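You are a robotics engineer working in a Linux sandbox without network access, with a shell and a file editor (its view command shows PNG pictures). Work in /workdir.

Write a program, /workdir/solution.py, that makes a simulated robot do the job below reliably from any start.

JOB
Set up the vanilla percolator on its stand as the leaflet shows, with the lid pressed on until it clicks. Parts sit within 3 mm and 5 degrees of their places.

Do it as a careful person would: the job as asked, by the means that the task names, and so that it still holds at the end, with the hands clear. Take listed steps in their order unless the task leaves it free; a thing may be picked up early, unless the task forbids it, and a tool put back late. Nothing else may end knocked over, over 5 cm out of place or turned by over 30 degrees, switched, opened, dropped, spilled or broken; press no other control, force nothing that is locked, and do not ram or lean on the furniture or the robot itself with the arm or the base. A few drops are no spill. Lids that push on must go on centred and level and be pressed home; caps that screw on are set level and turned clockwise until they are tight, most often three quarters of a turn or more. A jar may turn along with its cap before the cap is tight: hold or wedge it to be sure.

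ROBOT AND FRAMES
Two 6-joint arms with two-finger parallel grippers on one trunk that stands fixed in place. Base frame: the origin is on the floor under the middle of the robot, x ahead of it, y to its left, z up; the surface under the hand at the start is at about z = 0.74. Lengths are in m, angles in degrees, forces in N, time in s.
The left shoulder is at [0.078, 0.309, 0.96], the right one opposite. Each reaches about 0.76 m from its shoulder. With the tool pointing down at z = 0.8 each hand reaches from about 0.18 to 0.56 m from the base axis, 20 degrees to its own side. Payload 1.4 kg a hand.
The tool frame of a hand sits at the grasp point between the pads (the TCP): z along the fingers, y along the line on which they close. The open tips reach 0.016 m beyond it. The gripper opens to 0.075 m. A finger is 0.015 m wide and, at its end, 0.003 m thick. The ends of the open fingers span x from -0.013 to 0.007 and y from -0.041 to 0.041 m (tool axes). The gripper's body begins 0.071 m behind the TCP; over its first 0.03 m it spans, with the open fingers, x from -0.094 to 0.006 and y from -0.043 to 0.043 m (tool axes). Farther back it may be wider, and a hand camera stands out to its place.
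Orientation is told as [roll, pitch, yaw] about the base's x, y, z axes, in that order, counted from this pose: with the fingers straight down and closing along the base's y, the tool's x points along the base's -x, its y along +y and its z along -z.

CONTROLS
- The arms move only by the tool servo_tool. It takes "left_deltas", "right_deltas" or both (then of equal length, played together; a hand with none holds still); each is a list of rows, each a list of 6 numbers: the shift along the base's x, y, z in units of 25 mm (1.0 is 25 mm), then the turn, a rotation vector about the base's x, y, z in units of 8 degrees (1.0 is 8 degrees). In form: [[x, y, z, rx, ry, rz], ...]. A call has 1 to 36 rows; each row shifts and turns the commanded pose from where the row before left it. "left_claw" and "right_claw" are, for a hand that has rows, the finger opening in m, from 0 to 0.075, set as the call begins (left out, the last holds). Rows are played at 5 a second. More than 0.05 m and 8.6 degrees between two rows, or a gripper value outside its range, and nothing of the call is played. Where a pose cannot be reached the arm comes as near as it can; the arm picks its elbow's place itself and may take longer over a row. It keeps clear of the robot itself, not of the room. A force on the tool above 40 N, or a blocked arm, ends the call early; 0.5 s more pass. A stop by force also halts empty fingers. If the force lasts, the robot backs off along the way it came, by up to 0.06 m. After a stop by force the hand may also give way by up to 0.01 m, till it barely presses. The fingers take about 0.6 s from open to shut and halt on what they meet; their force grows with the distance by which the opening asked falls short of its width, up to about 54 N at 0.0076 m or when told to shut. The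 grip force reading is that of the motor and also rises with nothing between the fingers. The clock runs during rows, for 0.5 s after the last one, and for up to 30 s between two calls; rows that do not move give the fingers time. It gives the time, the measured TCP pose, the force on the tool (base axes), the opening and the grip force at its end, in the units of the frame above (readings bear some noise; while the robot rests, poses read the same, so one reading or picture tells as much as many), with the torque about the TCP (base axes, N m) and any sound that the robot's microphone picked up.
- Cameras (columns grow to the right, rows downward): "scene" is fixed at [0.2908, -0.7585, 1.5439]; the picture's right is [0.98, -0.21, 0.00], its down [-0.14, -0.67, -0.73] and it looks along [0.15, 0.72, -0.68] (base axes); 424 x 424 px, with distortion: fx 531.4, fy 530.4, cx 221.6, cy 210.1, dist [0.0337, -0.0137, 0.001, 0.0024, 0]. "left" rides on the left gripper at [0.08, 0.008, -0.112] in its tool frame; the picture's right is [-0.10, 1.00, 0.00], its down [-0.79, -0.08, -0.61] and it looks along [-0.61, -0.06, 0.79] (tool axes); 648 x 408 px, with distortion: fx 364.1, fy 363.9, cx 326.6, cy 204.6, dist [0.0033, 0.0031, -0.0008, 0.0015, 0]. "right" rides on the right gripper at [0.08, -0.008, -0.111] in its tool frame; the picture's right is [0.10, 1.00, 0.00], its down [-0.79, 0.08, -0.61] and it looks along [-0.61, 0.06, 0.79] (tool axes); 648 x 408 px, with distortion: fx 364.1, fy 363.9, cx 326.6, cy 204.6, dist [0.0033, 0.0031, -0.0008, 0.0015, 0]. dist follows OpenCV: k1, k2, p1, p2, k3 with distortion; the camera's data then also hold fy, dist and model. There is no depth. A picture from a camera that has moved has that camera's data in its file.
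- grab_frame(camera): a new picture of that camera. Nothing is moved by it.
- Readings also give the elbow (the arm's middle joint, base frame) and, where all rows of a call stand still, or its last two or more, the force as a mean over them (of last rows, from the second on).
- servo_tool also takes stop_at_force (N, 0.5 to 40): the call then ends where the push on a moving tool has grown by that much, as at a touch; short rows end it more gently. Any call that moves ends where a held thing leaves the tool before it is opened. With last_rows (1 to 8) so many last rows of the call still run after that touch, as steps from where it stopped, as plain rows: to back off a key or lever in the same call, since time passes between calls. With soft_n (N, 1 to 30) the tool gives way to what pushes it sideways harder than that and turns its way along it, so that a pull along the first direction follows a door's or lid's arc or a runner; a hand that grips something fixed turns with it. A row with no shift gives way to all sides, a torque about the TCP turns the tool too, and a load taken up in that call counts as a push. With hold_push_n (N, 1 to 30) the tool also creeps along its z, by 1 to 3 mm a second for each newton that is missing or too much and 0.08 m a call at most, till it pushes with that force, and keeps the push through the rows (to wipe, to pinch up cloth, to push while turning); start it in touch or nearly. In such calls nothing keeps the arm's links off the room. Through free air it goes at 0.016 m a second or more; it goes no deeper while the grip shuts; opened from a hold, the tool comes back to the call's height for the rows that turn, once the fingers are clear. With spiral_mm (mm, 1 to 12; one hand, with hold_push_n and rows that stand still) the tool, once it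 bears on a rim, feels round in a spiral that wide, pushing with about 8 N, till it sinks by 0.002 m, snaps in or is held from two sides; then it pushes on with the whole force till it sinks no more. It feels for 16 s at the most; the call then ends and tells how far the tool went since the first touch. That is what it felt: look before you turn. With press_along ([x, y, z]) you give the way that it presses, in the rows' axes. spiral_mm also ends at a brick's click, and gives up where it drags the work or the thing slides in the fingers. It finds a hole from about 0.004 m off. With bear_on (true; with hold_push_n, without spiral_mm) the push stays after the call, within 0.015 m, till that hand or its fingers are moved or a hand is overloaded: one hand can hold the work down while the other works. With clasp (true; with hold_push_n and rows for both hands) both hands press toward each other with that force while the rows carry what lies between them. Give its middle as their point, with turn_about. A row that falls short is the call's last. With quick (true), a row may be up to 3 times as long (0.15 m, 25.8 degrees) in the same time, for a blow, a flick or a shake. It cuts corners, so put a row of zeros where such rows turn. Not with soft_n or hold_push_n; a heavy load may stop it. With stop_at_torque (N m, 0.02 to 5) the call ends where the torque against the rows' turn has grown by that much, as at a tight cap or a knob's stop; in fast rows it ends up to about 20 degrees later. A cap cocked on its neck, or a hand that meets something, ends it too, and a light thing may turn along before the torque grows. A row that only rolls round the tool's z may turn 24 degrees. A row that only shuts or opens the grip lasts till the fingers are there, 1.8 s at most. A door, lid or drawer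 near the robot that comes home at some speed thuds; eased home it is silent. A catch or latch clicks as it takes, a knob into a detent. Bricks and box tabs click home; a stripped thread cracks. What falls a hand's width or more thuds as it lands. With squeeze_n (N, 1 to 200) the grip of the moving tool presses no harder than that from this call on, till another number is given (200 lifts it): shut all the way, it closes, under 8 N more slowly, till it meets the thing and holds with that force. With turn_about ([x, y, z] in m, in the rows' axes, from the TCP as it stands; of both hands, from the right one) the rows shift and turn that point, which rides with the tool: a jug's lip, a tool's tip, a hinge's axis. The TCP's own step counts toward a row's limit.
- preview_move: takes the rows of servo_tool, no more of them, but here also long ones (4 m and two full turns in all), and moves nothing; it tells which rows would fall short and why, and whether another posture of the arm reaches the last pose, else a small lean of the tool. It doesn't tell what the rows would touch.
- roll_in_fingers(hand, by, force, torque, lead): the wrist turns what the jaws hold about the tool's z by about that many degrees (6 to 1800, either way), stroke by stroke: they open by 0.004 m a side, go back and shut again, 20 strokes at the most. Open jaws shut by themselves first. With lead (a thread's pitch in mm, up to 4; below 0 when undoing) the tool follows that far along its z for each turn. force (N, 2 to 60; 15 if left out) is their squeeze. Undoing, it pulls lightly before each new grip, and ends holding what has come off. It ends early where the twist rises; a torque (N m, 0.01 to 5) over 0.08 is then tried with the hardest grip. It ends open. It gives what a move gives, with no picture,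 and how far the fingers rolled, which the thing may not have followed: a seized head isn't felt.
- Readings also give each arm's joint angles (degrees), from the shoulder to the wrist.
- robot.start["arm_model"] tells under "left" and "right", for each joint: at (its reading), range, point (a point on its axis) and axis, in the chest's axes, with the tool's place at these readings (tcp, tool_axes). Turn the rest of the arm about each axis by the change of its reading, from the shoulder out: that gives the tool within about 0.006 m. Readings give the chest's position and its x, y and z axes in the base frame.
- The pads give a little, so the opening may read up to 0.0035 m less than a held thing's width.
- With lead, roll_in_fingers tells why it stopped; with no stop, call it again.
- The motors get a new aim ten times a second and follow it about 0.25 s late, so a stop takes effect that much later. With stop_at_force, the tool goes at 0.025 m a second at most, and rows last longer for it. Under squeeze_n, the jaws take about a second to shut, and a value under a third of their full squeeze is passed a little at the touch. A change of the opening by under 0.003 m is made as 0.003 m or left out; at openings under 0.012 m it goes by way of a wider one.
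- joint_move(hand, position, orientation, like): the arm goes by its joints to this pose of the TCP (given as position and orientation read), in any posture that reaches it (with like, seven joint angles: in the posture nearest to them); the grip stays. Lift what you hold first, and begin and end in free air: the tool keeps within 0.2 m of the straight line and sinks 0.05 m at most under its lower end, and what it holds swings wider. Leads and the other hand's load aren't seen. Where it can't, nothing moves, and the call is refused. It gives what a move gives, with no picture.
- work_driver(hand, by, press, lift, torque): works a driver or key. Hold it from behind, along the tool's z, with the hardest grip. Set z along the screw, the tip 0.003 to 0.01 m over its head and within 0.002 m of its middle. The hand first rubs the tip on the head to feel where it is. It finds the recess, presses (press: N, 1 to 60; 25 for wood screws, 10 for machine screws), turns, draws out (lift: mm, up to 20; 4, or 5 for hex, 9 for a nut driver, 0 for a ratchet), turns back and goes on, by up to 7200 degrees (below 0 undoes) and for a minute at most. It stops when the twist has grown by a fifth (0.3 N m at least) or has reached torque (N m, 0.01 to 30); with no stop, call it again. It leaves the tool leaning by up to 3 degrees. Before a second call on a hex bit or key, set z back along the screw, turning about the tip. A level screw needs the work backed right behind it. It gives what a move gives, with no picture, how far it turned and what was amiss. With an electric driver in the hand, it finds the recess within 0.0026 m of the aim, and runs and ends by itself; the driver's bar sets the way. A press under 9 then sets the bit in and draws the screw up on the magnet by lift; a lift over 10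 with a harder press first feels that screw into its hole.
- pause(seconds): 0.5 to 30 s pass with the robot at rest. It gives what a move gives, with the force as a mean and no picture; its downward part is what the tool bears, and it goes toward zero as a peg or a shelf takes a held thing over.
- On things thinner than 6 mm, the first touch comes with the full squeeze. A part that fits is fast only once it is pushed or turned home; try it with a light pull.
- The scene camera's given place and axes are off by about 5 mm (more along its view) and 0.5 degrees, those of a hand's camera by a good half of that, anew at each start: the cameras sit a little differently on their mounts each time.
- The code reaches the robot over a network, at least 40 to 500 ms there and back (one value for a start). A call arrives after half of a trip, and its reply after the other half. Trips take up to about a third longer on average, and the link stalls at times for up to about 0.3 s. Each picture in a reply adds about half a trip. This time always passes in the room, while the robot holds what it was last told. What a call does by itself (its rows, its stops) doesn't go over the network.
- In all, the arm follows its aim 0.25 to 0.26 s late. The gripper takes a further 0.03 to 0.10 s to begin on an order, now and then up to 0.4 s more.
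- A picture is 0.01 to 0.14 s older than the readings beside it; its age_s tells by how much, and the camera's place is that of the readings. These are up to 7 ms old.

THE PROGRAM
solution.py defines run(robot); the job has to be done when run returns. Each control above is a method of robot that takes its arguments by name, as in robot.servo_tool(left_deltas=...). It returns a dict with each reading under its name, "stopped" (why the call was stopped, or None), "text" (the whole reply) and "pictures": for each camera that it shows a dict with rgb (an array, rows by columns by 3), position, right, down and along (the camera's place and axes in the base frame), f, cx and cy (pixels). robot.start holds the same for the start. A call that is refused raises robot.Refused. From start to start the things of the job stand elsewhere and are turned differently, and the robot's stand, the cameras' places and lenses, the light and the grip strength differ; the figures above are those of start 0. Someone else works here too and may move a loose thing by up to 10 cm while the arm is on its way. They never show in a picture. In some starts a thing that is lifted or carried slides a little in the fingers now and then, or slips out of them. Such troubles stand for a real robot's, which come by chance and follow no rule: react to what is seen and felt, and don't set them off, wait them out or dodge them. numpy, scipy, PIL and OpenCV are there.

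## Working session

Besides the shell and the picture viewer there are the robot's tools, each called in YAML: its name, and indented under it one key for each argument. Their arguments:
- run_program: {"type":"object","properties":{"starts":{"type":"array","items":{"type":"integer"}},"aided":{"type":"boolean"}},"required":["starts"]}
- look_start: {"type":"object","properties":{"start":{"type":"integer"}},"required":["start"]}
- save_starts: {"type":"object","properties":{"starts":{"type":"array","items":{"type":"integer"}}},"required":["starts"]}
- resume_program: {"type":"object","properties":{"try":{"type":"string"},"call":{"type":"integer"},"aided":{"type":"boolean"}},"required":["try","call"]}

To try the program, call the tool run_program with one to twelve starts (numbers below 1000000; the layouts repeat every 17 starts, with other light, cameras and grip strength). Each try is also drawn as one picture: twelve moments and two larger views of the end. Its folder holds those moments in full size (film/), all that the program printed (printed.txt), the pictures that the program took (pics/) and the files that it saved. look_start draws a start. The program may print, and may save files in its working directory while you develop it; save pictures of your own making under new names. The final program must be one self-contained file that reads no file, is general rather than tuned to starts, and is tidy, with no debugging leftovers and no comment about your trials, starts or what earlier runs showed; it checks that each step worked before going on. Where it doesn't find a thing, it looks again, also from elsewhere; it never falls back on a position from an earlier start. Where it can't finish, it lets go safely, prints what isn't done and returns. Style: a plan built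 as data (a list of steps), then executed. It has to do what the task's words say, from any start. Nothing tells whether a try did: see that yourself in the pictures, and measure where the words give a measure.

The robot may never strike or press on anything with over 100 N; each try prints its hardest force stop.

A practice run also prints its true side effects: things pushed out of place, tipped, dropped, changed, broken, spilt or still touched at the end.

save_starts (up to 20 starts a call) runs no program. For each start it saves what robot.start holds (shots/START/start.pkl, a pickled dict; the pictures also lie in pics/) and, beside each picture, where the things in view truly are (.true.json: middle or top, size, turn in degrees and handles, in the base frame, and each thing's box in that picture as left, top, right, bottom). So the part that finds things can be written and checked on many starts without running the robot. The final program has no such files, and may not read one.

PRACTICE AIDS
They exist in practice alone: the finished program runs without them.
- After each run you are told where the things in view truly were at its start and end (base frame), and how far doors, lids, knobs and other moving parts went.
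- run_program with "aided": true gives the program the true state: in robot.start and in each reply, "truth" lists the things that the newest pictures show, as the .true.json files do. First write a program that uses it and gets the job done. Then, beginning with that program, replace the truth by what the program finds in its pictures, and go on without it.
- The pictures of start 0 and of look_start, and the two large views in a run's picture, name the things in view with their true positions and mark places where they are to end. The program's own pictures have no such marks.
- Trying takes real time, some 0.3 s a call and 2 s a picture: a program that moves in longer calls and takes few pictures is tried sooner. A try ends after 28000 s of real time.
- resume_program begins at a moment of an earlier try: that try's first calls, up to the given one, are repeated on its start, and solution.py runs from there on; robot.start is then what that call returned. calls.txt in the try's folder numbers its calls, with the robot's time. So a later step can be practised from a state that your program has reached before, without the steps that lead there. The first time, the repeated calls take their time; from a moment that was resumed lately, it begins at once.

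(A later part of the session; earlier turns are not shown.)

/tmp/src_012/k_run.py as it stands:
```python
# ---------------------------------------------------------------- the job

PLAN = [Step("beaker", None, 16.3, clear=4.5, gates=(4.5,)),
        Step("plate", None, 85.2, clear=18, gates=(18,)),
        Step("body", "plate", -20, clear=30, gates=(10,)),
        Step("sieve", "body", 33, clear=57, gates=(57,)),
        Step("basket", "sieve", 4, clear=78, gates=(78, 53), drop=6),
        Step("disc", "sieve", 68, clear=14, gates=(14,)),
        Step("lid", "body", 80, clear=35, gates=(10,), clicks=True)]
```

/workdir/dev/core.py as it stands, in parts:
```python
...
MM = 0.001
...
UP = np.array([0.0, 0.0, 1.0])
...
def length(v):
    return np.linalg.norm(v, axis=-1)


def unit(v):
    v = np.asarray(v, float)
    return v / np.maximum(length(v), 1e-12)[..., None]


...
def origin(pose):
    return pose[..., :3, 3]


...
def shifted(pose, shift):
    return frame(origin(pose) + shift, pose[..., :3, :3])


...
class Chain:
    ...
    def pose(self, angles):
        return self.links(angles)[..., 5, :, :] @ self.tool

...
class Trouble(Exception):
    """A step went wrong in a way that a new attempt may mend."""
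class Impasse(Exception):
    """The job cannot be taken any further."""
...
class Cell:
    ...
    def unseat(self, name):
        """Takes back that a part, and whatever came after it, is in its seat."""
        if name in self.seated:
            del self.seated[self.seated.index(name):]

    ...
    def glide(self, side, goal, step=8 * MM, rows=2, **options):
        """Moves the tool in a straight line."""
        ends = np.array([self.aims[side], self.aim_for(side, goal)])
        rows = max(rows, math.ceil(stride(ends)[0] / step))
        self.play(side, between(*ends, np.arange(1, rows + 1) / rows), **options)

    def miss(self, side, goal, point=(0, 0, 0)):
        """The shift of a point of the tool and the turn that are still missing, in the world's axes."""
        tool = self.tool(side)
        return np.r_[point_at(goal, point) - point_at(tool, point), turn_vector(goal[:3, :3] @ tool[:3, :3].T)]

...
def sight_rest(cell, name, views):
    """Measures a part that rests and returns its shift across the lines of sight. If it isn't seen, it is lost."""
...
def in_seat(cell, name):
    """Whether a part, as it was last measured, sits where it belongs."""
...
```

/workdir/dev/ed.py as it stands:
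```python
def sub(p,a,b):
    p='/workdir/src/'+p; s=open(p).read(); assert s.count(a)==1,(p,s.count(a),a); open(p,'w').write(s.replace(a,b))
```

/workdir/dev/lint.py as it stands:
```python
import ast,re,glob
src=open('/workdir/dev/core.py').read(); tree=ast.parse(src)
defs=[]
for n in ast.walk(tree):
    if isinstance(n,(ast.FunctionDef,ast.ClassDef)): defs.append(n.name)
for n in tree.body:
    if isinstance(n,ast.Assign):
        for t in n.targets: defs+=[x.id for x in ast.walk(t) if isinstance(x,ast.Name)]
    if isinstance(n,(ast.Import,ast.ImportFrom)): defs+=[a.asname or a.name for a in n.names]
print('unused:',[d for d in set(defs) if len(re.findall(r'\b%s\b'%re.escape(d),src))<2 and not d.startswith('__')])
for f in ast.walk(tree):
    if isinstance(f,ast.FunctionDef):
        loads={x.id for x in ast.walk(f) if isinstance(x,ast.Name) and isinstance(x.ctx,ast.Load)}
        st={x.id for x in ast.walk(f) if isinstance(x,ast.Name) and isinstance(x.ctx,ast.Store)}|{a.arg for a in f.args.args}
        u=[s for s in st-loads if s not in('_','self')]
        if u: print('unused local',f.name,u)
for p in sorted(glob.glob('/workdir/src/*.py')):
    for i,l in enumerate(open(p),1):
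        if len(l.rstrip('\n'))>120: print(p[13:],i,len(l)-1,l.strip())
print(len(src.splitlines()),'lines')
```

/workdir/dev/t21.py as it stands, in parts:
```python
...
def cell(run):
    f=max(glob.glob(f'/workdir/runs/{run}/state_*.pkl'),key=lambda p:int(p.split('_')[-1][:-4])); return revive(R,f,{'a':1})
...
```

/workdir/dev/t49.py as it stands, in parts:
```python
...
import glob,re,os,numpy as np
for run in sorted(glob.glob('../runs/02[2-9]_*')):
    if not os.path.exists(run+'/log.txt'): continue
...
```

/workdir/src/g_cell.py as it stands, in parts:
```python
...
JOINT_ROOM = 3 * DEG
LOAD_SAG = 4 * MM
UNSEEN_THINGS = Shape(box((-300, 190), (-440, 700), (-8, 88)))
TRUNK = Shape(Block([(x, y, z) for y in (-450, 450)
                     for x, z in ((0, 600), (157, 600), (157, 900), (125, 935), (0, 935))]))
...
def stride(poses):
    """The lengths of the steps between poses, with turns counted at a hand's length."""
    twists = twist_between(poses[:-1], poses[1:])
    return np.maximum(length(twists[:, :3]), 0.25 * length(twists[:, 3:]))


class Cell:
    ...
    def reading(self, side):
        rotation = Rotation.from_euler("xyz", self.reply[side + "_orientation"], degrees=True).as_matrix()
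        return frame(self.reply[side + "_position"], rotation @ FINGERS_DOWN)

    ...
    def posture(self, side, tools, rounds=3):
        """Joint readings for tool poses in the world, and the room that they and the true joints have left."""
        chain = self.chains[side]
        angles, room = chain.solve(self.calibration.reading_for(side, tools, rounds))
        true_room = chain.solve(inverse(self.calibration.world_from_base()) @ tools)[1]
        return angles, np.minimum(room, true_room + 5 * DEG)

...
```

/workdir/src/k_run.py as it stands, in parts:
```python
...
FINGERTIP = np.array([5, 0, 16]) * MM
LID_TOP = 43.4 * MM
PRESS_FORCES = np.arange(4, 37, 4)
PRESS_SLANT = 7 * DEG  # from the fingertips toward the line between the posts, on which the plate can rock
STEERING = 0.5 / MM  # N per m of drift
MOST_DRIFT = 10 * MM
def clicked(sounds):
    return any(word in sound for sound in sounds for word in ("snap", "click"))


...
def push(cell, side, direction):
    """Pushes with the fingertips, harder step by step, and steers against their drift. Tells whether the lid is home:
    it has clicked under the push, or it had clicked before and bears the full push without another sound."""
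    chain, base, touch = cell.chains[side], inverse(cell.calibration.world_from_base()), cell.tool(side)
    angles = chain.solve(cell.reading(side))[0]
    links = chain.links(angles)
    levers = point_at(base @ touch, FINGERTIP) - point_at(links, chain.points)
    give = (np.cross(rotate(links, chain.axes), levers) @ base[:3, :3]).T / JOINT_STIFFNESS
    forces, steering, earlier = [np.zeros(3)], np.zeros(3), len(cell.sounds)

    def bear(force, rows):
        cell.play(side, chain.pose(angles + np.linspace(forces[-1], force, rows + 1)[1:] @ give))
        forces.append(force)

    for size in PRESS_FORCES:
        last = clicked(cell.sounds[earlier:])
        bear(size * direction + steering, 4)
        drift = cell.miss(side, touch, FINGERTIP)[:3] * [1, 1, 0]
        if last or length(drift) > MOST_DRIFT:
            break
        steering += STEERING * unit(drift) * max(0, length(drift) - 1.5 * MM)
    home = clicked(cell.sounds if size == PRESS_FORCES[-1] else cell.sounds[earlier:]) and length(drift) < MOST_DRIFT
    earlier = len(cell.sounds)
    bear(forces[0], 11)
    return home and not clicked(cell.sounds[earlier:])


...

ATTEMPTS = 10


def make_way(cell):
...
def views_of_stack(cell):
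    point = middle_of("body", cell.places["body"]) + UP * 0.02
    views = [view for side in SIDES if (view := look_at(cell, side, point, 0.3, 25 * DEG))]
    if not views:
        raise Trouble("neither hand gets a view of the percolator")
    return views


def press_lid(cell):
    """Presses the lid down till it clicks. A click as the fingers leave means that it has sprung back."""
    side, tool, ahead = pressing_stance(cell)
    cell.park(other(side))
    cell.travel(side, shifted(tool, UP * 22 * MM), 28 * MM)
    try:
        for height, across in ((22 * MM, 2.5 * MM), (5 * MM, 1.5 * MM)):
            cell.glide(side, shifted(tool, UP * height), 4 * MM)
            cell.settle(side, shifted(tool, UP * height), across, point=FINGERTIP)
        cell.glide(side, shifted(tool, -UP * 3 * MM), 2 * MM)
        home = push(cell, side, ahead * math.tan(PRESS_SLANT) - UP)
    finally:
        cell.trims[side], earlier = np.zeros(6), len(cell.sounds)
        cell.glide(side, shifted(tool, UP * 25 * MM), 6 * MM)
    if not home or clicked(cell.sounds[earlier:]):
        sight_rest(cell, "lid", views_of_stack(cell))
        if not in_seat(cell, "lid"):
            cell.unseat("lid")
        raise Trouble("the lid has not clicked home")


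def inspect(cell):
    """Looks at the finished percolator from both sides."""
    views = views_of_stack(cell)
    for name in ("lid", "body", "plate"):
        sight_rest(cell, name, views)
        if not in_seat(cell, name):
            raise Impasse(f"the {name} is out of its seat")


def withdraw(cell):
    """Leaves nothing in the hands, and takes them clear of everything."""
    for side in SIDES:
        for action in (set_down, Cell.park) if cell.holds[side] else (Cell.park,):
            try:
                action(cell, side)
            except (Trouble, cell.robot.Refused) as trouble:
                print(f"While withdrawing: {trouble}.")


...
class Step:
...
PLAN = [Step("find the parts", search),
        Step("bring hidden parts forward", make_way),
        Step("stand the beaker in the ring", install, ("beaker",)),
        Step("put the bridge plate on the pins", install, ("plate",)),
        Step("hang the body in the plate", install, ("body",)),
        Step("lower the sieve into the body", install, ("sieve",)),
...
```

```bash
cd /workdir/dev; cat > _e.py <<'EOF'
from ed import sub
sub('k_run.py','''    it has clicked under the push, or it had clicked before and bears the full push without another sound."""''','''    it has clicked under the push, or it had clicked before and bears a firm push."""''')
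sub('k_run.py','''        last = clicked(cell.sounds[earlier:])
''','''        home = clicked(cell.sounds if size >= FIRM_PRESS else cell.sounds[earlier:])
''')
sub('k_run.py','if last or length(drift)','if home or length(drift)')
sub('k_run.py','''    home = clicked(cell.sounds if size == PRESS_FORCES[-1] else cell.sounds[earlier:]) and length(drift) < MOST_DRIFT
''','''    home = (home or clicked(cell.sounds[earlier:])) and length(drift) < MOST_DRIFT
''')
sub('k_run.py','''PRESS_FORCES = np.arange(4, 37, 4)
''','''PRESS_FORCES = np.arange(4, 33, 4)
FIRM_PRESS = 28
''')
sub('k_run.py','''    for name in ("lid", "body", "plate"):
        sight_rest(cell, name, views)
        if not''','''    for name in SHOWING:
        sight_rest(cell, name, views)
    for name in SHOWING:
        if not''')
sub('k_run.py','''ATTEMPTS = 10
''','''ATTEMPTS = 10
SHOWING = ("lid", "body", "plate")
''')
sub('g_cell.py','''        chain = self.chains[side]
        way = np.r_[0, np.cumsum(stride(chain.pose(angles)) + 1e-9)]
''','''        if length(origin(self.aims[side]) - origin(self.reading(side))) > MOST_LAG:
            self.aims[side] = self.reading(side)
        chain = self.chains[side]
        way = np.r_[0, np.cumsum(stride(chain.pose(angles)) + 1e-9)]
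''')
sub('g_cell.py','''LOAD_SAG = 4 * MM
''','''LOAD_SAG = 4 * MM
MOST_LAG = 45 * MM  # a free hand that is farther from its command has been given a new one by the robot
''')
EOF
python3 _e.py; rm _e.py resume.txt; cd ..; python3 build.py state rec log x4; cd dev; python3 lint.py; sed -n '/^def push/,/^# ---/p' ../src/k_run.py
```

```text
unused: []
unused local edges ['eye']
2464 lines
def push(cell, side, direction):
    """Pushes with the fingertips, harder step by step, and steers against their drift. Tells whether the lid is home:
    it has clicked under the push, or it had clicked before and bears a firm push."""
    chain, base, touch = cell.chains[side], inverse(cell.calibration.world_from_base()), cell.tool(side)
    angles = chain.solve(cell.reading(side))[0]
    links = chain.links(angles)
    levers = point_at(base @ touch, FINGERTIP) - point_at(links, chain.points)
    give = (np.cross(rotate(links, chain.axes), levers) @ base[:3, :3]).T / JOINT_STIFFNESS
    forces, steering, earlier = [np.zeros(3)], np.zeros(3), len(cell.sounds)

    def bear(force, rows):
        cell.play(side, chain.pose(angles + np.linspace(forces[-1], force, rows + 1)[1:] @ give))
        forces.append(force)

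    for size in PRESS_FORCES:
        home = clicked(cell.sounds if size >= FIRM_PRESS else cell.sounds[earlier:])
        bear(size * direction + steering, 4)
        drift = cell.miss(side, touch, FINGERTIP)[:3] * [1, 1, 0]
        if home or length(drift) > MOST_DRIFT:
            break
        steering += STEERING * unit(drift) * max(0, length(drift) - 1.5 * MM)
    home = (home or clicked(cell.sounds[earlier:])) and length(drift) < MOST_DRIFT
    earlier = len(cell.sounds)
    bear(forces[0], 11)
    return home and not clicked(cell.sounds[earlier:])


# ---------------------------------------------------------------- the job
```

run_program:
  starts: [214,216,217,218,219,220,231,225,235,224,222,252]
  aided: true

```text
start 214: the program ran to its end; ended at 635 s after 300 calls; force stops 0; side effects: none; picture: runs/042_start214/film.png
truly, at the start (base frame, m): receiving beaker middle [0.489, 0.046, 0.776], turned -90.0 degrees; bridge plate middle [0.59, 0.06, 0.76], turned -90.0 degrees; percolator body middle [0.426, 0.258, 0.767], turned 167.0 degrees; stemmed sieve middle [0.423, -0.306, 0.789], turned -140.0 degrees; vanilla basket middle [0.413, -0.397, 0.78], turned 80.0 degrees; spreader disc middle [0.621, -0.273, 0.754], turned 71.0 degrees; percolator lid middle [0.618, -0.419, 0.776], turned 123.0 degrees; tape dispenser middle [0.3, -0.7, 0.936], turned 90.0 degrees; stapler middle [0.51, -0.71, 0.916], turned 80.0 degrees; stapler arm middle [0.51, -0.709, 0.941], turned to -0.0 degrees (shut 0.0, open 9.0); cheesecloth middle [0.58, 0.359, 0.768], its own corners [[0.564, 0.34, 0.749], [0.523, 0.251, 0.744], [0.556, 0.423, 0.77], [0.62, 0.507, 0.741]], 21% lying open
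truly, at the end (base frame, m): receiving beaker middle [0.511, -0.14, 0.792], turned -85.0 degrees; bridge plate middle [0.51, -0.141, 0.839], turned -90.0 degrees; percolator body middle [0.511, -0.14, 0.859], turned -19.0 degrees; percolator lid middle [0.511, -0.14, 0.922], turned 155.0 degrees; cheesecloth middle [0.58, 0.359, 0.768], its own corners [[0.564, 0.34, 0.749], [0.523, 0.251, 0.744], [0.556, 0.423, 0.77], [0.62, 0.507, 0.741]], 21% lying open; percolator stand middle [0.51, -0.14, 0.799], turned -90.0 degrees; percolator board middle [0.53, -0.14, 0.76], turned -90.0 degrees; tape dispenser middle [0.3, -0.7, 0.936], turned 90.0 degrees; stapler middle [0.51, -0.71, 0.916], turned 80.0 degrees; stapler arm middle [0.51, -0.709, 0.941], turned to -0.0 degrees (shut 0.0, open 9.0)
truly, parts that move: stapler arm turns from 0 (shut) to 9 (open) degrees: -0 at the start, -0 to -0 on the way, -0 at the end
Trying to stand the beaker in the ring: the beaker has been moved.
DONE [] 729 44

start 216: the program ran to its end; ended at 490 s after 272 calls; force stops 0; side effects: none; picture: runs/042_start216/film.png
truly, at the start (base frame, m): receiving beaker middle [0.375, -0.003, 0.773], turned 139.0 degrees; bridge plate middle [0.59, 0.06, 0.76], turned -90.0 degrees; percolator body middle [0.404, 0.112, 0.793], turned -115.0 degrees; stemmed sieve middle [0.366, -0.22, 0.781], turned 121.0 degrees; vanilla basket middle [0.46, -0.352, 0.78], turned -114.0 degrees; spreader disc middle [0.531, -0.254, 0.754], turned 9.0 degrees; percolator lid middle [0.604, -0.373, 0.776], turned -147.0 degrees; percolator stand middle [0.51, -0.14, 0.799], turned -90.0 degrees; cheesecloth middle [0.58, 0.359, 0.768], its own corners [[0.564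, 0.34, 0.749], [0.523, 0.251, 0.744], [0.556, 0.423, 0.77], [0.62, 0.507, 0.741]], 21% lying open; percolator board middle [0.53, -0.14, 0.76], turned -90.0 degrees; tape dispenser middle [0.3, -0.7, 0.936], turned 90.0 degrees
truly, at the end (base frame, m): receiving beaker middle [0.511, -0.14, 0.792], turned 91.0 degrees; bridge plate middle [0.51, -0.14, 0.839], turned -90.0 degrees; percolator body middle [0.51, -0.14, 0.859], turned -142.0 degrees; percolator lid middle [0.51, -0.14, 0.922], turned -118.0 degrees; cheesecloth middle [0.58, 0.359, 0.768], its own corners [[0.564, 0.34, 0.749], [0.523, 0.251, 0.744], [0.556, 0.423, 0.77], [0.62, 0.507, 0.741]], 21% lying open; percolator stand middle [0.51, -0.14, 0.799], turned -90.0 degrees; percolator board middle [0.53, -0.14, 0.76], turned -90.0 degrees; tape dispenser middle [0.3, -0.7, 0.936], turned 90.0 degrees; stapler middle [0.51, -0.71, 0.916], turned 80.0 degrees; stapler arm middle [0.51, -0.709, 0.941], turned to -0.0 degrees (shut 0.0, open 9.0)
truly, parts that move: stapler arm turns from 0 (shut) to 9 (open) degrees: -0 at the start, -0 to -0 on the way, -0 at the end
DONE [] 625 43

start 217: the program ran to its end; ended at 628 s after 335 calls; force stops 0; side effects: none; picture: runs/042_start217/film.png
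truly, at the start (base frame, m): receiving beaker middle [0.456, 0.294, 0.773], turned -32.0 degrees; bridge plate middle [0.59, 0.16, 0.76], turned -90.0 degrees; percolator body middle [0.445, 0.136, 0.793], turned -57.0 degrees; stemmed sieve middle [0.407, 0.044, 0.789], turned 153.0 degrees; vanilla basket middle [0.434, -0.404, 0.761], turned -4.0 degrees; spreader disc middle [0.507, -0.162, 0.754], turned -116.0 degrees; percolator lid middle [0.601, -0.326, 0.776], turned -159.0 degrees; percolator stand middle [0.51, -0.04, 0.799], turned -90.0 degrees; cheesecloth middle [0.58, 0.459, 0.768], its own corners [[0.564, 0.44, 0.749], [0.523, 0.351, 0.744], [0.556, 0.523, 0.77], [0.62, 0.607, 0.741]], 21% lying open; percolator board middle [0.53, -0.04, 0.76], turned -90.0 degrees; tape dispenser middle [0.3, -0.6, 0.936], turned 90.0 degrees; stapler middle [0.51, -0.61, 0.916], turned 80.0 degrees; stapler arm middle [0.51, -0.609, 0.941], turned to -0.0 degrees (shut 0.0, open 9.0)
truly, at the end (base frame, m): receiving beaker middle [0.511, -0.04, 0.792], turned -108.0 degrees; bridge plate middle [0.51, -0.04, 0.839], turned -90.0 degrees; percolator body middle [0.511, -0.04, 0.859], turned 41.0 degrees; percolator lid middle [0.511, -0.04, 0.922], turned -132.0 degrees; tape dispenser middle [0.3, -0.6, 0.936], turned 90.0 degrees; stapler middle [0.51, -0.61, 0.916], turned 80.0 degrees; stapler arm middle [0.51, -0.609, 0.941], turned to -0.0 degrees (shut 0.0, open 9.0); cheesecloth middle [0.58, 0.459, 0.768], its own corners [[0.564, 0.44, 0.749], [0.523, 0.351, 0.744], [0.556, 0.523, 0.77], [0.62, 0.607, 0.741]], 21% lying open; percolator stand middle [0.51, -0.04, 0.799], turned -90.0 degrees; percolator board middle [0.53, -0.04, 0.76],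 turned -90.0 degrees
truly, parts that move: stapler arm turns from 0 (shut) to 9 (open) degrees: -0 at the start, -0 to -0 on the way, -0 at the end
Trying to stand the beaker in the ring: the body has been moved.
Trying to lower the sieve into the body: the sieve slipped out of the fingers.
DONE [] 735 52

start 218: the program ran to its end; ended at 767 s after 390 calls; force stops 0; side effects: none; picture: runs/042_start218/film.png
truly, at the start (base frame, m): receiving beaker middle [0.508, 0.057, 0.776], turned -109.0 degrees; bridge plate middle [0.64, 0.06, 0.76], turned -90.0 degrees; percolator body middle [0.523, 0.164, 0.793], turned 24.0 degrees; stemmed sieve middle [0.467, -0.102, 0.789], turned 0.0 degrees; vanilla basket middle [0.53, -0.506, 0.761], turned 162.0 degrees; spreader disc middle [0.704, -0.177, 0.754], turned -124.0 degrees; percolator lid middle [0.533, -0.373, 0.776], turned 92.0 degrees; tape dispenser middle [0.35, -0.7, 0.936], turned 90.0 degrees; cheesecloth middle [0.63, 0.359, 0.768], its own corners [[0.614, 0.34, 0.749], [0.573, 0.251, 0.744], [0.606, 0.423, 0.77], [0.67, 0.507, 0.741]], 21% lying open; stapler middle [0.56, -0.71, 0.916], turned 80.0 degrees; stapler arm middle [0.56, -0.709, 0.941], turned to -0.0 degrees (shut 0.0, open 9.0)
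truly, at the end (base frame, m): receiving beaker middle [0.56, -0.141, 0.792], turned -104.0 degrees; bridge plate middle [0.561, -0.14, 0.839], turned -90.0 degrees; percolator body middle [0.561, -0.141, 0.859], turned 18.0 degrees; percolator lid middle [0.561, -0.141, 0.922], turned 122.0 degrees; percolator stand middle [0.56, -0.14, 0.799], turned -90.0 degrees; tape dispenser middle [0.35, -0.7, 0.936], turned 90.0 degrees; cheesecloth middle [0.63, 0.359, 0.768], its own corners [[0.614, 0.34, 0.749], [0.573, 0.251, 0.744], [0.606, 0.423, 0.77], [0.67, 0.507, 0.741]], 21% lying open; percolator board middle [0.58, -0.14, 0.76], turned -90.0 degrees
truly, parts that move: stapler arm turns from 0 (shut) to 9 (open) degrees: -0 at the start, -0 to -0 on the way, -0 at the end
DONE [] 889 61

start 219: the program ran to its end; ended at 492 s after 293 calls; force stops 0; side effects: none; picture: runs/042_start219/film.png
truly, at the start (base frame, m): receiving beaker middle [0.438, 0.068, 0.776], turned 76.0 degrees; bridge plate middle [0.59, 0.11, 0.76], turned -90.0 degrees; percolator body middle [0.406, 0.193, 0.793], turned -173.0 degrees; stemmed sieve middle [0.477, -0.21, 0.789], turned 76.0 degrees; vanilla basket middle [0.515, -0.288, 0.78], turned 5.0 degrees; spreader disc middle [0.656, -0.155, 0.754], turned -95.0 degrees; percolator lid middle [0.44, -0.428, 0.774], turned -171.0 degrees; tape dispenser middle [0.3, -0.65, 0.936], turned 90.0 degrees; stapler middle [0.51, -0.66, 0.916], turned 80.0 degrees; stapler arm middle [0.51, -0.659, 0.941], turned to -0.0 degrees (shut 0.0, open 9.0); cheesecloth middle [0.58, 0.409, 0.768], its own corners [[0.564, 0.39, 0.749], [0.523, 0.301, 0.744], [0.556, 0.473, 0.77], [0.62, 0.557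, 0.741]], 21% lying open; packing slip middle [0.37, -0.92, 0.9], turned 90.0 degrees
truly, at the end (base frame, m): receiving beaker middle [0.511, -0.09, 0.792], turned 36.0 degrees; bridge plate middle [0.51, -0.091, 0.839], turned -90.0 degrees; percolator body middle [0.511, -0.091, 0.859], turned 165.0 degrees; percolator lid middle [0.511, -0.091, 0.922], turned -111.0 degrees; tape dispenser middle [0.3, -0.65, 0.936], turned 90.0 degrees; cheesecloth middle [0.58, 0.409, 0.768], its own corners [[0.564, 0.39, 0.749], [0.523, 0.301, 0.744], [0.556, 0.473, 0.77], [0.62, 0.557, 0.741]], 21% lying open; percolator stand middle [0.51, -0.09, 0.799], turned -90.0 degrees; stapler middle [0.51, -0.66, 0.916], turned 80.0 degrees; stapler arm middle [0.51, -0.659, 0.941], turned to -0.0 degrees (shut 0.0, open 9.0); percolator board middle [0.53, -0.09, 0.76], turned -90.0 degrees
truly, parts that move: stapler arm turns from 0 (shut) to 9 (open) degrees: -0 at the start, -0 to -0 on the way, -0 at the end
Giving up: the lid is out of its seat.
LEFT ['check the percolator'] 631 42

start 220: the program ran to its end; ended at 570 s after 306 calls; force stops 0; side effects: none; picture: runs/042_start220/film.png
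truly, at the start (base frame, m): receiving beaker middle [0.431, 0.073, 0.776], turned 150.0 degrees; bridge plate middle [0.59, 0.11, 0.76], turned -90.0 degrees; percolator body middle [0.499, 0.218, 0.793], turned -142.0 degrees; stemmed sieve middle [0.439, -0.228, 0.789], turned -111.0 degrees; vanilla basket middle [0.445, -0.397, 0.78], turned 47.0 degrees; spreader disc middle [0.605, -0.028, 0.754], turned -99.0 degrees; percolator lid middle [0.626, -0.262, 0.776], turned -144.0 degrees; cheesecloth middle [0.58, 0.409, 0.768], its own corners [[0.564, 0.39, 0.749], [0.523, 0.301, 0.744], [0.556, 0.473, 0.77], [0.62, 0.557, 0.741]], 21% lying open; percolator stand middle [0.51, -0.09, 0.799], turned -90.0 degrees; percolator board middle [0.53, -0.09, 0.76], turned -90.0 degrees
truly, at the end (base frame, m): receiving beaker middle [0.509, -0.09, 0.792], turned 106.0 degrees; bridge plate middle [0.51, -0.09, 0.839], turned -90.0 degrees; percolator body middle [0.511, -0.091, 0.859], turned -172.0 degrees; percolator lid middle [0.511, -0.091, 0.922], turned -122.0 degrees; cheesecloth middle [0.58, 0.409, 0.768], its own corners [[0.564, 0.39, 0.749], [0.523, 0.301, 0.744], [0.556, 0.473, 0.77], [0.62, 0.557, 0.741]], 21% lying open; percolator stand middle [0.51, -0.09, 0.799], turned -90.0 degrees; stapler middle [0.51, -0.66, 0.916], turned 80.0 degrees; stapler arm middle [0.51, -0.659, 0.941], turned to -0.0 degrees (shut 0.0, open 9.0); percolator board middle [0.53, -0.09, 0.76], turned -90.0 degrees
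truly, parts that move: stapler arm turns from 0 (shut) to 9 (open) degrees: -0 at the start, -0 to -0 on the way, -0 at the end
Trying to stand the beaker in the ring: the beaker has shifted.
Trying to stand the beaker in the ring: the beaker has been moved.
Trying to lower the sieve into the body: the sieve has been moved.
DONE [] 709 47

start 231: the program ran to its end; ended at 547 s after 305 calls; force stops 0; side effects: none; picture: runs/042_start231/film.png
truly, at the start (base frame, m): receiving beaker middle [0.489, 0.046, 0.776], turned -90.0 degrees; bridge plate middle [0.59, 0.06, 0.76], turned -90.0 degrees; percolator body middle [0.426, 0.258, 0.767], turned 167.0 degrees; stemmed sieve middle [0.423, -0.306, 0.789], turned -140.0 degrees; vanilla basket middle [0.413, -0.397, 0.78], turned 80.0 degrees; spreader disc middle [0.621, -0.273, 0.754], turned 71.0 degrees; percolator lid middle [0.618, -0.419, 0.776], turned 123.0 degrees; tape dispenser middle [0.3, -0.7, 0.936], turned 90.0 degrees; stapler middle [0.51, -0.71, 0.916], turned 80.0 degrees; stapler arm middle [0.51, -0.709, 0.941], turned to -0.0 degrees (shut 0.0, open 9.0); cheesecloth middle [0.58, 0.359, 0.768], its own corners [[0.564, 0.34, 0.749], [0.523, 0.251, 0.744], [0.556, 0.423, 0.77], [0.62, 0.507, 0.741]], 21% lying open
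truly, at the end (base frame, m): receiving beaker middle [0.51, -0.14, 0.792], turned -133.0 degrees; bridge plate middle [0.51, -0.14, 0.839], turned -90.0 degrees; percolator body middle [0.509, -0.14, 0.859], turned -25.0 degrees; percolator lid middle [0.509, -0.14, 0.922], turned 159.0 degrees; cheesecloth middle [0.58, 0.359, 0.768], its own corners [[0.564, 0.34, 0.749], [0.523, 0.251, 0.744], [0.556, 0.423, 0.77], [0.62, 0.507, 0.741]], 21% lying open; percolator stand middle [0.51, -0.14, 0.799], turned -90.0 degrees; percolator board middle [0.53, -0.14, 0.76], turned -90.0 degrees; tape dispenser middle [0.3, -0.7, 0.936], turned 90.0 degrees; stapler middle [0.51, -0.71, 0.916], turned 80.0 degrees; stapler arm middle [0.51, -0.709, 0.941], turned to -0.0 degrees (shut 0.0, open 9.0)
truly, parts that move: stapler arm turns from 0 (shut) to 9 (open) degrees: -0 at the start, -0 to -0 on the way, -0 at the end
DONE [] 693 42

start 225: the program ran to its end; ended at 618 s after 336 calls; force stops 0; side effects: none; picture: runs/042_start225/film.png
truly, at the start (base frame, m): receiving beaker middle [0.397, 0.077, 0.776], turned 32.0 degrees; bridge plate middle [0.59, 0.11, 0.76], turned -90.0 degrees; percolator body middle [0.349, 0.161, 0.767], turned -96.0 degrees; stemmed sieve middle [0.415, -0.184, 0.789], turned 66.0 degrees; vanilla basket middle [0.414, -0.462, 0.762], turned 8.0 degrees; spreader disc middle [0.646, -0.07, 0.754], turned -147.0 degrees; percolator lid middle [0.602, -0.343, 0.776], turned 39.0 degrees; percolator stand middle [0.51, -0.09, 0.799], turned -90.0 degrees; cheesecloth middle [0.58, 0.409, 0.768], its own corners [[0.564, 0.39, 0.749], [0.523, 0.301, 0.744], [0.556, 0.473, 0.77], [0.62, 0.557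, 0.741]], 21% lying open; percolator board middle [0.53, -0.09, 0.76], turned -90.0 degrees; tape dispenser middle [0.3, -0.65, 0.936], turned 90.0 degrees; stapler middle [0.51, -0.66, 0.916], turned 80.0 degrees; stapler arm middle [0.51, -0.659, 0.941], turned to -0.0 degrees (shut 0.0, open 9.0)
truly, at the end (base frame, m): receiving beaker middle [0.51, -0.091, 0.792], turned 44.0 degrees; bridge plate middle [0.51, -0.091, 0.839], turned -90.0 degrees; percolator body middle [0.511, -0.09, 0.859], turned 143.0 degrees; percolator lid middle [0.511, -0.09, 0.922], turned 59.0 degrees; tape dispenser middle [0.3, -0.65, 0.936], turned 90.0 degrees; cheesecloth middle [0.58, 0.409, 0.768], its own corners [[0.564, 0.39, 0.749], [0.523, 0.301, 0.744], [0.556, 0.473, 0.77], [0.62, 0.557, 0.741]], 21% lying open; percolator stand middle [0.51, -0.09, 0.799], turned -90.0 degrees; stapler middle [0.51, -0.66, 0.916], turned 80.0 degrees; stapler arm middle [0.51, -0.659, 0.941], turned to -0.0 degrees (shut 0.0, open 9.0); percolator board middle [0.53, -0.09, 0.76], turned -90.0 degrees
truly, parts that move: stapler arm turns from 0 (shut) to 9 (open) degrees: -0 at the start, -0 to -0 on the way, -0 at the end
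DONE [] 747 49

start 235: the program ran to its end; ended at 753 s after 399 calls; force stops 0; side effects: none; picture: runs/042_start235/film.png
truly, at the start (base frame, m): receiving beaker middle [0.508, 0.057, 0.776], turned -109.0 degrees; bridge plate middle [0.64, 0.06, 0.76], turned -90.0 degrees; percolator body middle [0.523, 0.164, 0.793], turned 24.0 degrees; stemmed sieve middle [0.467, -0.102, 0.789], turned 0.0 degrees; vanilla basket middle [0.53, -0.506, 0.761], turned 162.0 degrees; spreader disc middle [0.704, -0.177, 0.754], turned -124.0 degrees; percolator lid middle [0.533, -0.373, 0.776], turned 92.0 degrees; percolator stand middle [0.56, -0.14, 0.799], turned -90.0 degrees; percolator board middle [0.58, -0.14, 0.76], turned -90.0 degrees; cheesecloth middle [0.63, 0.359, 0.768], its own corners [[0.614, 0.34, 0.749], [0.573, 0.251, 0.744], [0.606, 0.423, 0.77], [0.67, 0.507, 0.741]], 21% lying open
truly, at the end (base frame, m): receiving beaker middle [0.56, -0.141, 0.792], turned -102.0 degrees; bridge plate middle [0.56, -0.14, 0.839], turned -90.0 degrees; percolator body middle [0.56, -0.141, 0.859], turned -80.0 degrees; percolator lid middle [0.56, -0.141, 0.922], turned 125.0 degrees; cheesecloth middle [0.63, 0.359, 0.768], its own corners [[0.614, 0.34, 0.749], [0.573, 0.251, 0.744], [0.606, 0.423, 0.77], [0.67, 0.507, 0.741]], 21% lying open; percolator stand middle [0.56, -0.14, 0.799], turned -90.0 degrees; percolator board middle [0.58, -0.14, 0.76], turned -90.0 degrees
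truly, parts that move: stapler arm turns from 0 (shut) to 9 (open) degrees: -0 at the start, -0 to -0 on the way, -0 at the end
Trying to put the bridge plate on the pins: the body has been moved.
DONE [] 866 61

start 224: the program ran to its end; ended at 665 s after 337 calls; force stops 0; side effects: none; picture: runs/042_start224/film.png
truly, at the start (base frame, m): receiving beaker middle [0.375, 0.049, 0.773], turned -174.0 degrees; bridge plate middle [0.59, 0.06, 0.76], turned -90.0 degrees; percolator body middle [0.501, 0.261, 0.767], turned -162.0 degrees; stemmed sieve middle [0.413, -0.282, 0.789], turned 104.0 degrees; vanilla basket middle [0.542, -0.385, 0.78], turned -118.0 degrees; spreader disc middle [0.592, -0.262, 0.76], turned -108.0 degrees; percolator lid middle [0.647, -0.424, 0.776], turned 34.0 degrees; tape dispenser middle [0.3, -0.7, 0.936], turned 90.0 degrees; cheesecloth middle [0.581, 0.359, 0.767], its own corners [[0.564, 0.341, 0.749], [0.528, 0.252, 0.741], [0.557, 0.423, 0.77], [0.62, 0.507, 0.741]], 21% lying open; stapler arm middle [0.51, -0.709, 0.941], turned to -0.0 degrees (shut 0.0, open 9.0); stapler middle [0.51, -0.71, 0.916], turned 80.0 degrees
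truly, at the end (base frame, m): receiving beaker middle [0.511, -0.14, 0.792], turned 128.0 degrees; bridge plate middle [0.51, -0.14, 0.839], turned -90.0 degrees; percolator body middle [0.511, -0.14, 0.859], turned -12.0 degrees; percolator lid middle [0.511, -0.14, 0.922], turned 75.0 degrees; percolator stand middle [0.51, -0.14, 0.799], turned -90.0 degrees; cheesecloth middle [0.581, 0.359, 0.766], its own corners [[0.564, 0.341, 0.749], [0.529, 0.251, 0.741], [0.557, 0.424, 0.769], [0.62, 0.507, 0.741]], 21% lying open; percolator board middle [0.53, -0.14, 0.76], turned -90.0 degrees; tape dispenser middle [0.3, -0.7, 0.936], turned 90.0 degrees; stapler middle [0.51, -0.71, 0.916], turned 80.0 degrees; stapler arm middle [0.51, -0.709, 0.941], turned to -0.0 degrees (shut 0.0, open 9.0)
truly, parts that move: stapler arm turns from 0 (shut) to 9 (open) degrees: -0 at the start, -0 to -0 on the way, -0 at the end
Trying to put the bridge plate on the pins: the plate slipped out of the fingers.
DONE [] 815 45

start 222: the program ran to its end; ended at 706 s after 363 calls; force stops 0; side effects: none; picture: runs/042_start222/film.png
truly, at the start (base frame, m): receiving beaker middle [0.434, 0.072, 0.776], turned -51.0 degrees; bridge plate middle [0.59, 0.11, 0.76], turned -90.0 degrees; percolator body middle [0.414, 0.275, 0.767], turned -14.0 degrees; stemmed sieve middle [0.534, -0.263, 0.789], turned 32.0 degrees; vanilla basket middle [0.493, -0.375, 0.78], turned 95.0 degrees; spreader disc middle [0.607, -0.066, 0.754], turned -31.0 degrees; percolator lid middle [0.647, -0.414, 0.774], turned 72.0 degrees; tape dispenser middle [0.3, -0.65, 0.936], turned 90.0 degrees; stapler middle [0.51, -0.66, 0.916], turned 80.0 degrees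; stapler arm middle [0.51, -0.659, 0.941], turned to -0.0 degrees (shut 0.0, open 9.0); cheesecloth middle [0.58, 0.409, 0.768], its own corners [[0.564, 0.39, 0.749], [0.523, 0.301, 0.744], [0.556, 0.473, 0.77], [0.62, 0.557, 0.741]], 21% lying open
truly, at the end (base frame, m): receiving beaker middle [0.511, -0.09, 0.792], turned -49.0 degrees; bridge plate middle [0.51, -0.09, 0.839], turned -90.0 degrees; percolator body middle [0.509, -0.091, 0.859], turned 174.0 degrees; percolator lid middle [0.509, -0.091, 0.922], turned 109.0 degrees; cheesecloth middle [0.58, 0.409, 0.768], its own corners [[0.564, 0.39, 0.749], [0.523, 0.301, 0.744], [0.556, 0.473, 0.77], [0.62, 0.557, 0.741]], 21% lying open; percolator stand middle [0.51, -0.09, 0.799], turned -90.0 degrees; stapler middle [0.51, -0.66, 0.916], turned 80.0 degrees; stapler arm middle [0.51, -0.659, 0.941], turned to -0.0 degrees (shut 0.0, open 9.0); percolator board middle [0.53, -0.09, 0.76], turned -90.0 degrees
truly, parts that move: stapler arm turns from 0 (shut) to 9 (open) degrees: -0 at the start, -0 to -0 on the way, -0 at the end
Trying to stand the beaker in the ring: the beaker slipped out of the fingers.
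Trying to stand the beaker in the ring: the beaker has been moved.
Trying to hang the body in the plate: the body is not where it was.
DONE [] 797 53

start 252: the program ran to its end; ended at 824 s after 399 calls; force stops 0; side effects: none; picture: runs/042_start252/film.png
truly, at the start (base frame, m): receiving beaker middle [0.508, 0.057, 0.776], turned -109.0 degrees; bridge plate middle [0.64, 0.06, 0.76], turned -90.0 degrees; percolator body middle [0.523, 0.164, 0.793], turned 24.0 degrees; stemmed sieve middle [0.467, -0.102, 0.789], turned 0.0 degrees; vanilla basket middle [0.53, -0.506, 0.761], turned 162.0 degrees; spreader disc middle [0.704, -0.177, 0.754], turned -124.0 degrees; percolator lid middle [0.533, -0.373, 0.776], turned 92.0 degrees; percolator stand middle [0.56, -0.14, 0.799], turned -90.0 degrees; percolator board middle [0.58, -0.14, 0.76], turned -90.0 degrees; cheesecloth middle [0.63, 0.359, 0.768], its own corners [[0.614, 0.34, 0.749], [0.573, 0.251, 0.744], [0.606, 0.423, 0.77], [0.67, 0.507, 0.741]], 21% lying open
truly, at the end (base frame, m): receiving beaker middle [0.559, -0.141, 0.792], turned -98.0 degrees; bridge plate middle [0.561, -0.14, 0.839], turned -90.0 degrees; percolator body middle [0.561, -0.141, 0.859], turned -8.0 degrees; percolator lid middle [0.561, -0.141, 0.922], turned 120.0 degrees; cheesecloth middle [0.63, 0.359, 0.768], its own corners [[0.614, 0.34, 0.749], [0.573, 0.251, 0.744], [0.606, 0.423, 0.77], [0.67, 0.507, 0.741]], 21% lying open; percolator stand middle [0.56, -0.14, 0.799], turned -90.0 degrees; percolator board middle [0.58, -0.14, 0.76], turned -90.0 degrees; stapler middle [0.56, -0.71, 0.916], turned 80.0 degrees
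truly, parts that move: stapler arm turns from 0 (shut) to 9 (open) degrees: -0 at the start, -0 to -0 on the way, -0 at the end
Trying to lower the sieve into the body: the sieve has been moved.
Giving up: the lid is out of its seat.
LEFT ['check the percolator'] 923 60
```

```bash
cd /workdir; for r in runs/042_*; do echo $r; sed -n '/===== check/,$p' $r/log.txt | grep sight_rest | cut -c1-150; done; sed -i 's/02\[2-9\]_/04[2-9]_/' dev/t49.py; cd dev; python3 t49.py | cut -c1-140
```

```text
runs/042_start214
  #299 sight_rest lid q0.83 m[104 107]/[122 122] [ 0.8 -0.1 146.3] tilt 0.8 moved [ 1.0 -0.1 -1.1] 0.4deg ERR [-0.6 -0.1 1.0] truetilt 0
  #299 sight_rest body q0.70 m[80 74]/[105 105] [-0.6 0.4 66.2] tilt 1.2 moved [-0.6 1.3 -0.5] 1.4deg ERR [-0.7 0.1 -0.2] truetilt 0
  #299 sight_rest plate q0.85 m[102 107]/[115 120] [ 0.2 -0.6 86.0] tilt 0.8 moved [ 0.3 -0.2 -0.1] 0.4deg ERR [0.1 0.4 0.2] truetilt 0
runs/042_start216
  #271 sight_rest lid q0.78 m[ 91 106]/[121 122] [ 0.8 -0.5 146.2] tilt 0.9 moved [ 0.4 -0.3 -0.8] 0.5deg ERR [ 0.4 -0.4 0.8] truetilt 0
  #271 sight_rest body q0.61 m[68 63]/[102 104] [-1.0 0.1 65.9] tilt 1.8 moved [-1.4 0.8 -0.3] 1.4deg ERR [ 0.3 -0.2 -0.5] truetilt 0
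  #271 sight_rest plate q0.81 m[ 95 106]/[116 121] [ 0.3 -0.5 86.1] tilt 1.1 moved [-0.0 -0.1 0.0] 0.2deg ERR [ 0.2 -0.5 0.3] truetilt 0
runs/042_start217
  #334 sight_rest lid q0.82 m[102 105]/[122 122] [ 1.1 -0.1 146.2] tilt 0.9 moved [ 0.9 0.7 -1.2] 0.5deg ERR [-0.3 -0.2 0.8] truetilt 0
  #334 sight_rest body q0.71 m[89 80]/[116 113] [-0.0 0.2 65.9] tilt 0.9 moved [-0.4 1.0 -0.2] 0.8deg ERR [-0.4 -0.1 -0.5] truetilt 0
  #334 sight_rest plate q0.82 m[102 102]/[119 120] [ 0.5 -0.5 85.9] tilt 1.2 moved [-0.3 -0.5 -0.0] 0.3deg ERR [ 0.3 -0.5 0.1] truetilt 0
runs/042_start218
  #389 sight_rest lid q0.85 m[106 109]/[122 122] [ 1.4 -0.7 146.4] tilt 0.8 moved [ 0.5 0.1 -1.1] 0.5deg ERR [0.0 0.3 1.0] truetilt 0
  #389 sight_rest body q0.73 m[89 86]/[114 115] [ 0.3 -0.3 66.2] tilt 0.9 moved [-0.9 0.8 -0.5] 1.0deg ERR [-0.0 0.4 -0.2] truetilt 0
  #389 sight_rest plate q0.85 m[103 110]/[117 123] [ 0.8 -0.0 86.0] tilt 0.9 moved [ 0.2 0.0 -0.1] 0.3deg ERR [-0.3 -0.0 0.2] truetilt 0
runs/042_start219
  #292 sight_rest lid q0.81 m[100 105]/[122 122] [ 0.9 -1.4 146.3] tilt 0.9 moved [ 0.5 0.3 -1.1] 0.3deg ERR [-0.5 -0.4 0.9] truetilt 0
  #292 sight_rest body q0.69 m[68 73]/[101  93] [-0.3 -2.1 67.4] tilt 2.1 moved [-0.6 -0.1 0.5] 1.2deg ERR [ 0.1 -0.2 1.0] truetilt 0
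  #292 sight_rest plate q0.83 m[ 99 108]/[117 122] [ 0.1 -0.6 86.0] tilt 1.0 moved [ 0.1 -0.1 -0.0] 0.2deg ERR [0.0 0.4 0.2] truetilt 0
runs/042_start220
  #305 sight_rest lid q0.77 m[ 90 105]/[122 122] [ 1.3 -0.7 146.2] tilt 0.9 moved [ 0.4 -0.1 -0.7] 0.5deg ERR [-0.1 0.2 0.8] truetilt 0
  #305 sight_rest body q0.61 m[59 65]/[97 98] [-0.2 -0.7 67.1] tilt 1.9 moved [0.0 0.6 0.5] 0.7deg ERR [0.3 0.5 0.7] truetilt 0
  #305 sight_rest plate q0.82 m[ 95 110]/[118 122] [ 0.4 -0.5 86.0] tilt 1.1 moved [ 0.2 0.1 -0.0] 0.1deg ERR [ 0.3 -0.5 0.2] truetilt 0
runs/042_start222
  #362 sight_rest lid q0.83 m[103 107]/[122 122] [ -0.1 -0.8 146.2] tilt 0.9 moved [ 0.8 -0.1 -1.3] 0.4deg ERR [0.5 0.2 0.8] truetilt 0
  #362 sight_rest body q0.71 m[81 89]/[113 116] [-1.4 -0.5 66.1] tilt 0.8 moved [-0.9 0.6 -0.6] 0.9deg ERR [ 0.2 0.4 -0.3] truetilt 0
  #362 sight_rest plate q0.83 m[ 98 108]/[117 122] [-0.2 -0.5 86.1] tilt 1.1 moved [ 0.1 -0.2 -0.0] 0.7deg ERR [-0.3 -0.5 0.2] truetilt 0
runs/042_start224
  #336 sight_rest lid q0.79 m[ 95 107]/[122 122] [ 1.2 -0.2 146.2] tilt 0.9 moved [ 1.0 0.3 -1.1] 0.5deg ERR [-0.2 -0.2 0.9] truetilt 0
  #336 sight_rest body q0.68 m[70 89]/[110 112] [ 0.4 0.6 66.0] tilt 0.8 moved [ 0.4 1.2 -0.3] 1.0deg ERR [-0.2 0.1 -0.4] truetilt 0
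  #336 sight_rest plate q0.83 m[ 96 109]/[116 120] [ 0.1 -0.6 86.0] tilt 0.9 moved [ 0.2 -0.3 -0.0] 0.5deg ERR [ 0.0 -0.6 0.1] truetilt 0
runs/042_start225
  #335 sight_rest lid q0.82 m[104 104]/[122 122] [ 1.5 -0.4 146.3] tilt 0.8 moved [ 0.5 0.0 -1.0] 0.4deg ERR [ 0.1 -0.4 0.9] truetilt 0
  #335 sight_rest body q0.69 m[80 83]/[111 114] [ 0.4 -0.4 66.0] tilt 1.1 moved [ 0.4 0.1 -0.5] 0.3deg ERR [ 0.2 -0.3 -0.4] truetilt 0
  #335 sight_rest plate q0.84 m[102 108]/[119 121] [ 0.4 -0.6 86.1] tilt 1.0 moved [ 0.4 -0.5 -0.1] 0.6deg ERR [0.4 0.4 0.2] truetilt 0
runs/042_start231
  #304 sight_rest lid q0.81 m[ 97 104]/[117 122] [ -0.3  0.4 146.3] tilt 0.9 moved [ 0.7 0.3 -1.1] 0.4deg ERR [0.3 0.4 0.9] truetilt 0
  #304 sight_rest body q0.69 m[80 81]/[111 113] [-1.8 0.8 66.1] tilt 1.3 moved [-0.2 1.2 -0.7] 1.1deg ERR [ 0.1 0.5 -0.3] truetilt 0
  #304 sight_rest plate q0.82 m[ 98 106]/[118 121] [-0.2 0.4 86.1] tilt 1.0 moved [0.1 0.3 0.0] 0.3deg ERR [-0.3 0.4 0.2] truetilt 0
runs/042_start235
  #398 sight_rest lid q0.80 m[100 104]/[122 122] [ 0.5 -1.2 146.3] tilt 0.9 moved [ 0.0 0.0 -0.9] 0.3deg ERR [ 0.1 -0.1 0.9] truetilt 0
  #398 sight_rest body q0.65 m[73 70]/[104 105] [-1.6 -0.6 66.1] tilt 2.0 moved [-1.1 0.9 -0.7] 1.5deg ERR [-0.0 0.1 -0.4] truetilt 0
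  #398 sight_rest plate q0.80 m[100  99]/[118 121] [ 0.4 -0.3 86.1] tilt 1.1 moved [ 0.3 0.0 -0.2] 0.3deg ERR [ 0.3 -0.3 0.2] truetilt 0
runs/042_start252
  #398 sight_rest lid q0.82 m[103 105]/[121 122] [ 1.8 -0.6 146.3] tilt 0.8 moved [ 0.4 -0.0 -0.9] 0.3deg ERR [0.4 0.4 0.9] truetilt 0
  #398 sight_rest body q0.68 m[64 72]/[97 92] [ 0.3 -1.3 67.2] tilt 2.5 moved [-1.8 -0.6 0.7] 2.1deg ERR [1.1 0.5 0.8] truetilt 0
  #398 sight_rest plate q0.80 m[101 101]/[118 124] [ 0.7 -0.1 86.1] tilt 1.1 moved [ 0.3 0.1 -0.1] 0.4deg ERR [-0.4 -0.1 0.3] truetilt 0
042 214 r p0 [-13.  -4. 210.] steps 6 NONE  dx 0.5 0.1 0.4 -0.2 -0.5 -0.6 dy 0.2 dz -4.8 Fz 21 gap 80.7 -> 80.1
042 216 r p0 [-12.  -4. 209.] steps 5 NONE  dx -0.8 -1.1 -1.8 -1.1 -1.0 dy -0.8 dz -6.0 Fz 19 gap 80.8 -> 80.3
042 217 r p0 [-13.  -7. 210.] steps 6 NONE  dx -0.7 -1.2 -4.7 0.1 0.3 0.1 dy -0.5 dz -9.5 Fz 20 gap 81.3 -> 80.3
042 218 r p0 [-12.  -5. 210.] steps 6 NONE  dx 0.1 0.4 0.3 -1.1 -0.9 -1.9 dy 0.2 dz -9.9 Fz 23 gap 80.8 -> 80.2
042 219 r p0 [-11.  -7. 209.] steps 4 NONE  dx 0.0 0.3 -0.5 0.1 dy -1.2 dz -4.5 Fz 15 gap 80.4 -> 78.9
042 220 r p0 [-11.  -6. 210.] steps 5 NONE  dx -0.2 -0.4 -0.3 -0.4 -0.3 dy -1.5 dz -4.8 Fz 17 gap 80.3 -> 79.1
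042 222 r p0 [-12.  -6. 210.] steps 5 NONE  dx -0.9 -1.0 -1.4 -0.6 -0.8 dy 0.3 dz -5.8 Fz 18 gap 80.7 -> 80.1
042 224 r p0 [-11.  -5. 209.] steps 5 NONE  dx 1.1 -0.1 0.4 -0.2 -0.3 dy -0.1 dz -5.1 Fz 19 gap 81.0 -> 80.2
042 225 r p0 [-11.  -6. 209.] steps 5 NONE  dx 0.3 0.6 0.5 -0.1 -1.1 dy 0.6 dz -4.3 Fz 17 gap 80.9 -> 80.3
042 231 r p0 [-13.  -3. 209.] steps 5 NONE  dx -0.3 -0.1 -0.1 -0.7 -0.6 dy -0.9 dz -3.9 Fz 18 gap 80.5 -> 80.2
042 235 r p0 [-13.  -5. 209.] steps 6 NONE  dx -1.3 -1.2 -2.1 -2.4 -1.2 -1.8 dy -1.4 dz -9.4 Fz 21 gap 80.4 -> 80.2
042 252 r p0 [-12.  -5. 209.] steps 5 NONE  dx -0.1 -0.8 -1.7 -1.1 -1.0 dy -1.1 dz -7.4 Fz 17 gap 80.7 -> 79.1
```

```bash
cd /workdir/dev; cat > _e.py <<'EOF'
from ed import sub
s=open('../src/k_run.py').read()
a=s.index('def push(cell'); b=s.index('    chain, base, touch')
s=s[:a]+'''def push(cell, side, direction):
    """Pushes with the fingertips, harder step by step, till one step after a click. It steers against their drift."""
'''+s[b:]
a=s.index('        home = clicked(cell.sounds if size'); b=s.index('# ---------------------------------------------------------------- the job')
s=s[:a]+'''        last = clicked(cell.sounds[earlier:])
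        bear(size * direction + steering, 4)
        drift = cell.miss(side, touch, FINGERTIP)[:3] * [1, 1, 0]
        if last or length(drift) > MOST_DRIFT:
            break
        steering += STEERING * unit(drift) * max(0, length(drift) - 1.5 * MM)
    bear(forces[0], 11)


'''+s[b:]
a=s.index('def press_lid(cell'); b=s.index('    side, tool, ahead = pressing_stance')
s=s[:a]+'''def lid_home(cell):
    """Whether the lid has clicked and is seen to be right down, for one that springs back clicks as well."""
    views = views_of_stack(cell)
    for name in ("lid", "plate"):
        sight_rest(cell, name, views)
    if not in_seat(cell, "lid"):
        cell.unseat("lid")
        raise Trouble("the lid is out of its seat")
    return clicked(cell.sounds) and origin(cell.places["lid"])[2] - origin(cell.places["plate"])[2] < LID_HOME


def press_lid(cell):
    """Presses the lid down till it clicks."""
    if clicked(cell.sounds) and lid_home(cell):
        return
'''+s[b:]
a=s.index('        home = push(cell'); b=s.index('def withdraw')
s=s[:a]+'''        push(cell, side, ahead * math.tan(PRESS_SLANT) - UP)
    finally:
        cell.trims[side] = np.zeros(6)
        cell.glide(side, shifted(tool, UP * 25 * MM), 6 * MM)
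    if not lid_home(cell):
        raise Trouble("the lid has not clicked home")


def inspect(cell):
    """Looks at the finished percolator from both sides."""
    views = views_of_stack(cell)
    for name in ("lid", "body", "plate"):
        sight_rest(cell, name, views)
        if not in_seat(cell, name):
            raise Impasse(f"the {name} is out of its seat")


'''+s[b:]
open('../src/k_run.py','w').write(s)
sub('k_run.py','''FIRM_PRESS = 28
''','')
sub('k_run.py','''SHOWING = ("lid", "body", "plate")
''','')
sub('k_run.py','''LID_TOP = 43.4 * MM
''','''LID_TOP = 43.4 * MM
LID_HOME = 60.7 * MM  # over the plate: halfway between a lid that lies on its catch and one that is pressed on
''')
EOF
python3 _e.py; rm _e.py; cd ..; cat > dev/x12.py <<'EOF'
def _pl(cell,_f=press_lid):
    if not hasattr(cell,'once'): cell.once=1; cell.sounds=['snap']
    _f(cell)
PLAN[9]=Step(PLAN[9].text,_pl)
EOF
python3 build.py state rec log x4 x12; cd dev; python3 lint.py; rm -f resume.txt; for s in 214 252 217 220; do n=$(grep -A1 "===== press the lid" ../runs/042_start$s/log.txt | sed -n 2p | cut -d' ' -f1 | tr -d '#'); echo "$s /workdir/runs/042_start$s/state_$((n-1)).pkl 9" >> resume.txt; done; cat resume.txt; ls $(cut -d' ' -f2 resume.txt)
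```

```text
unused: []
unused local edges ['eye']
2468 lines
214 /workdir/runs/042_start214/state_277.pkl 9
252 /workdir/runs/042_start252/state_374.pkl 9
217 /workdir/runs/042_start217/state_311.pkl 9
220 /workdir/runs/042_start220/state_283.pkl 9
/workdir/runs/042_start214/state_277.pkl
/workdir/runs/042_start217/state_311.pkl
/workdir/runs/042_start220/state_283.pkl
/workdir/runs/042_start252/state_374.pkl
```

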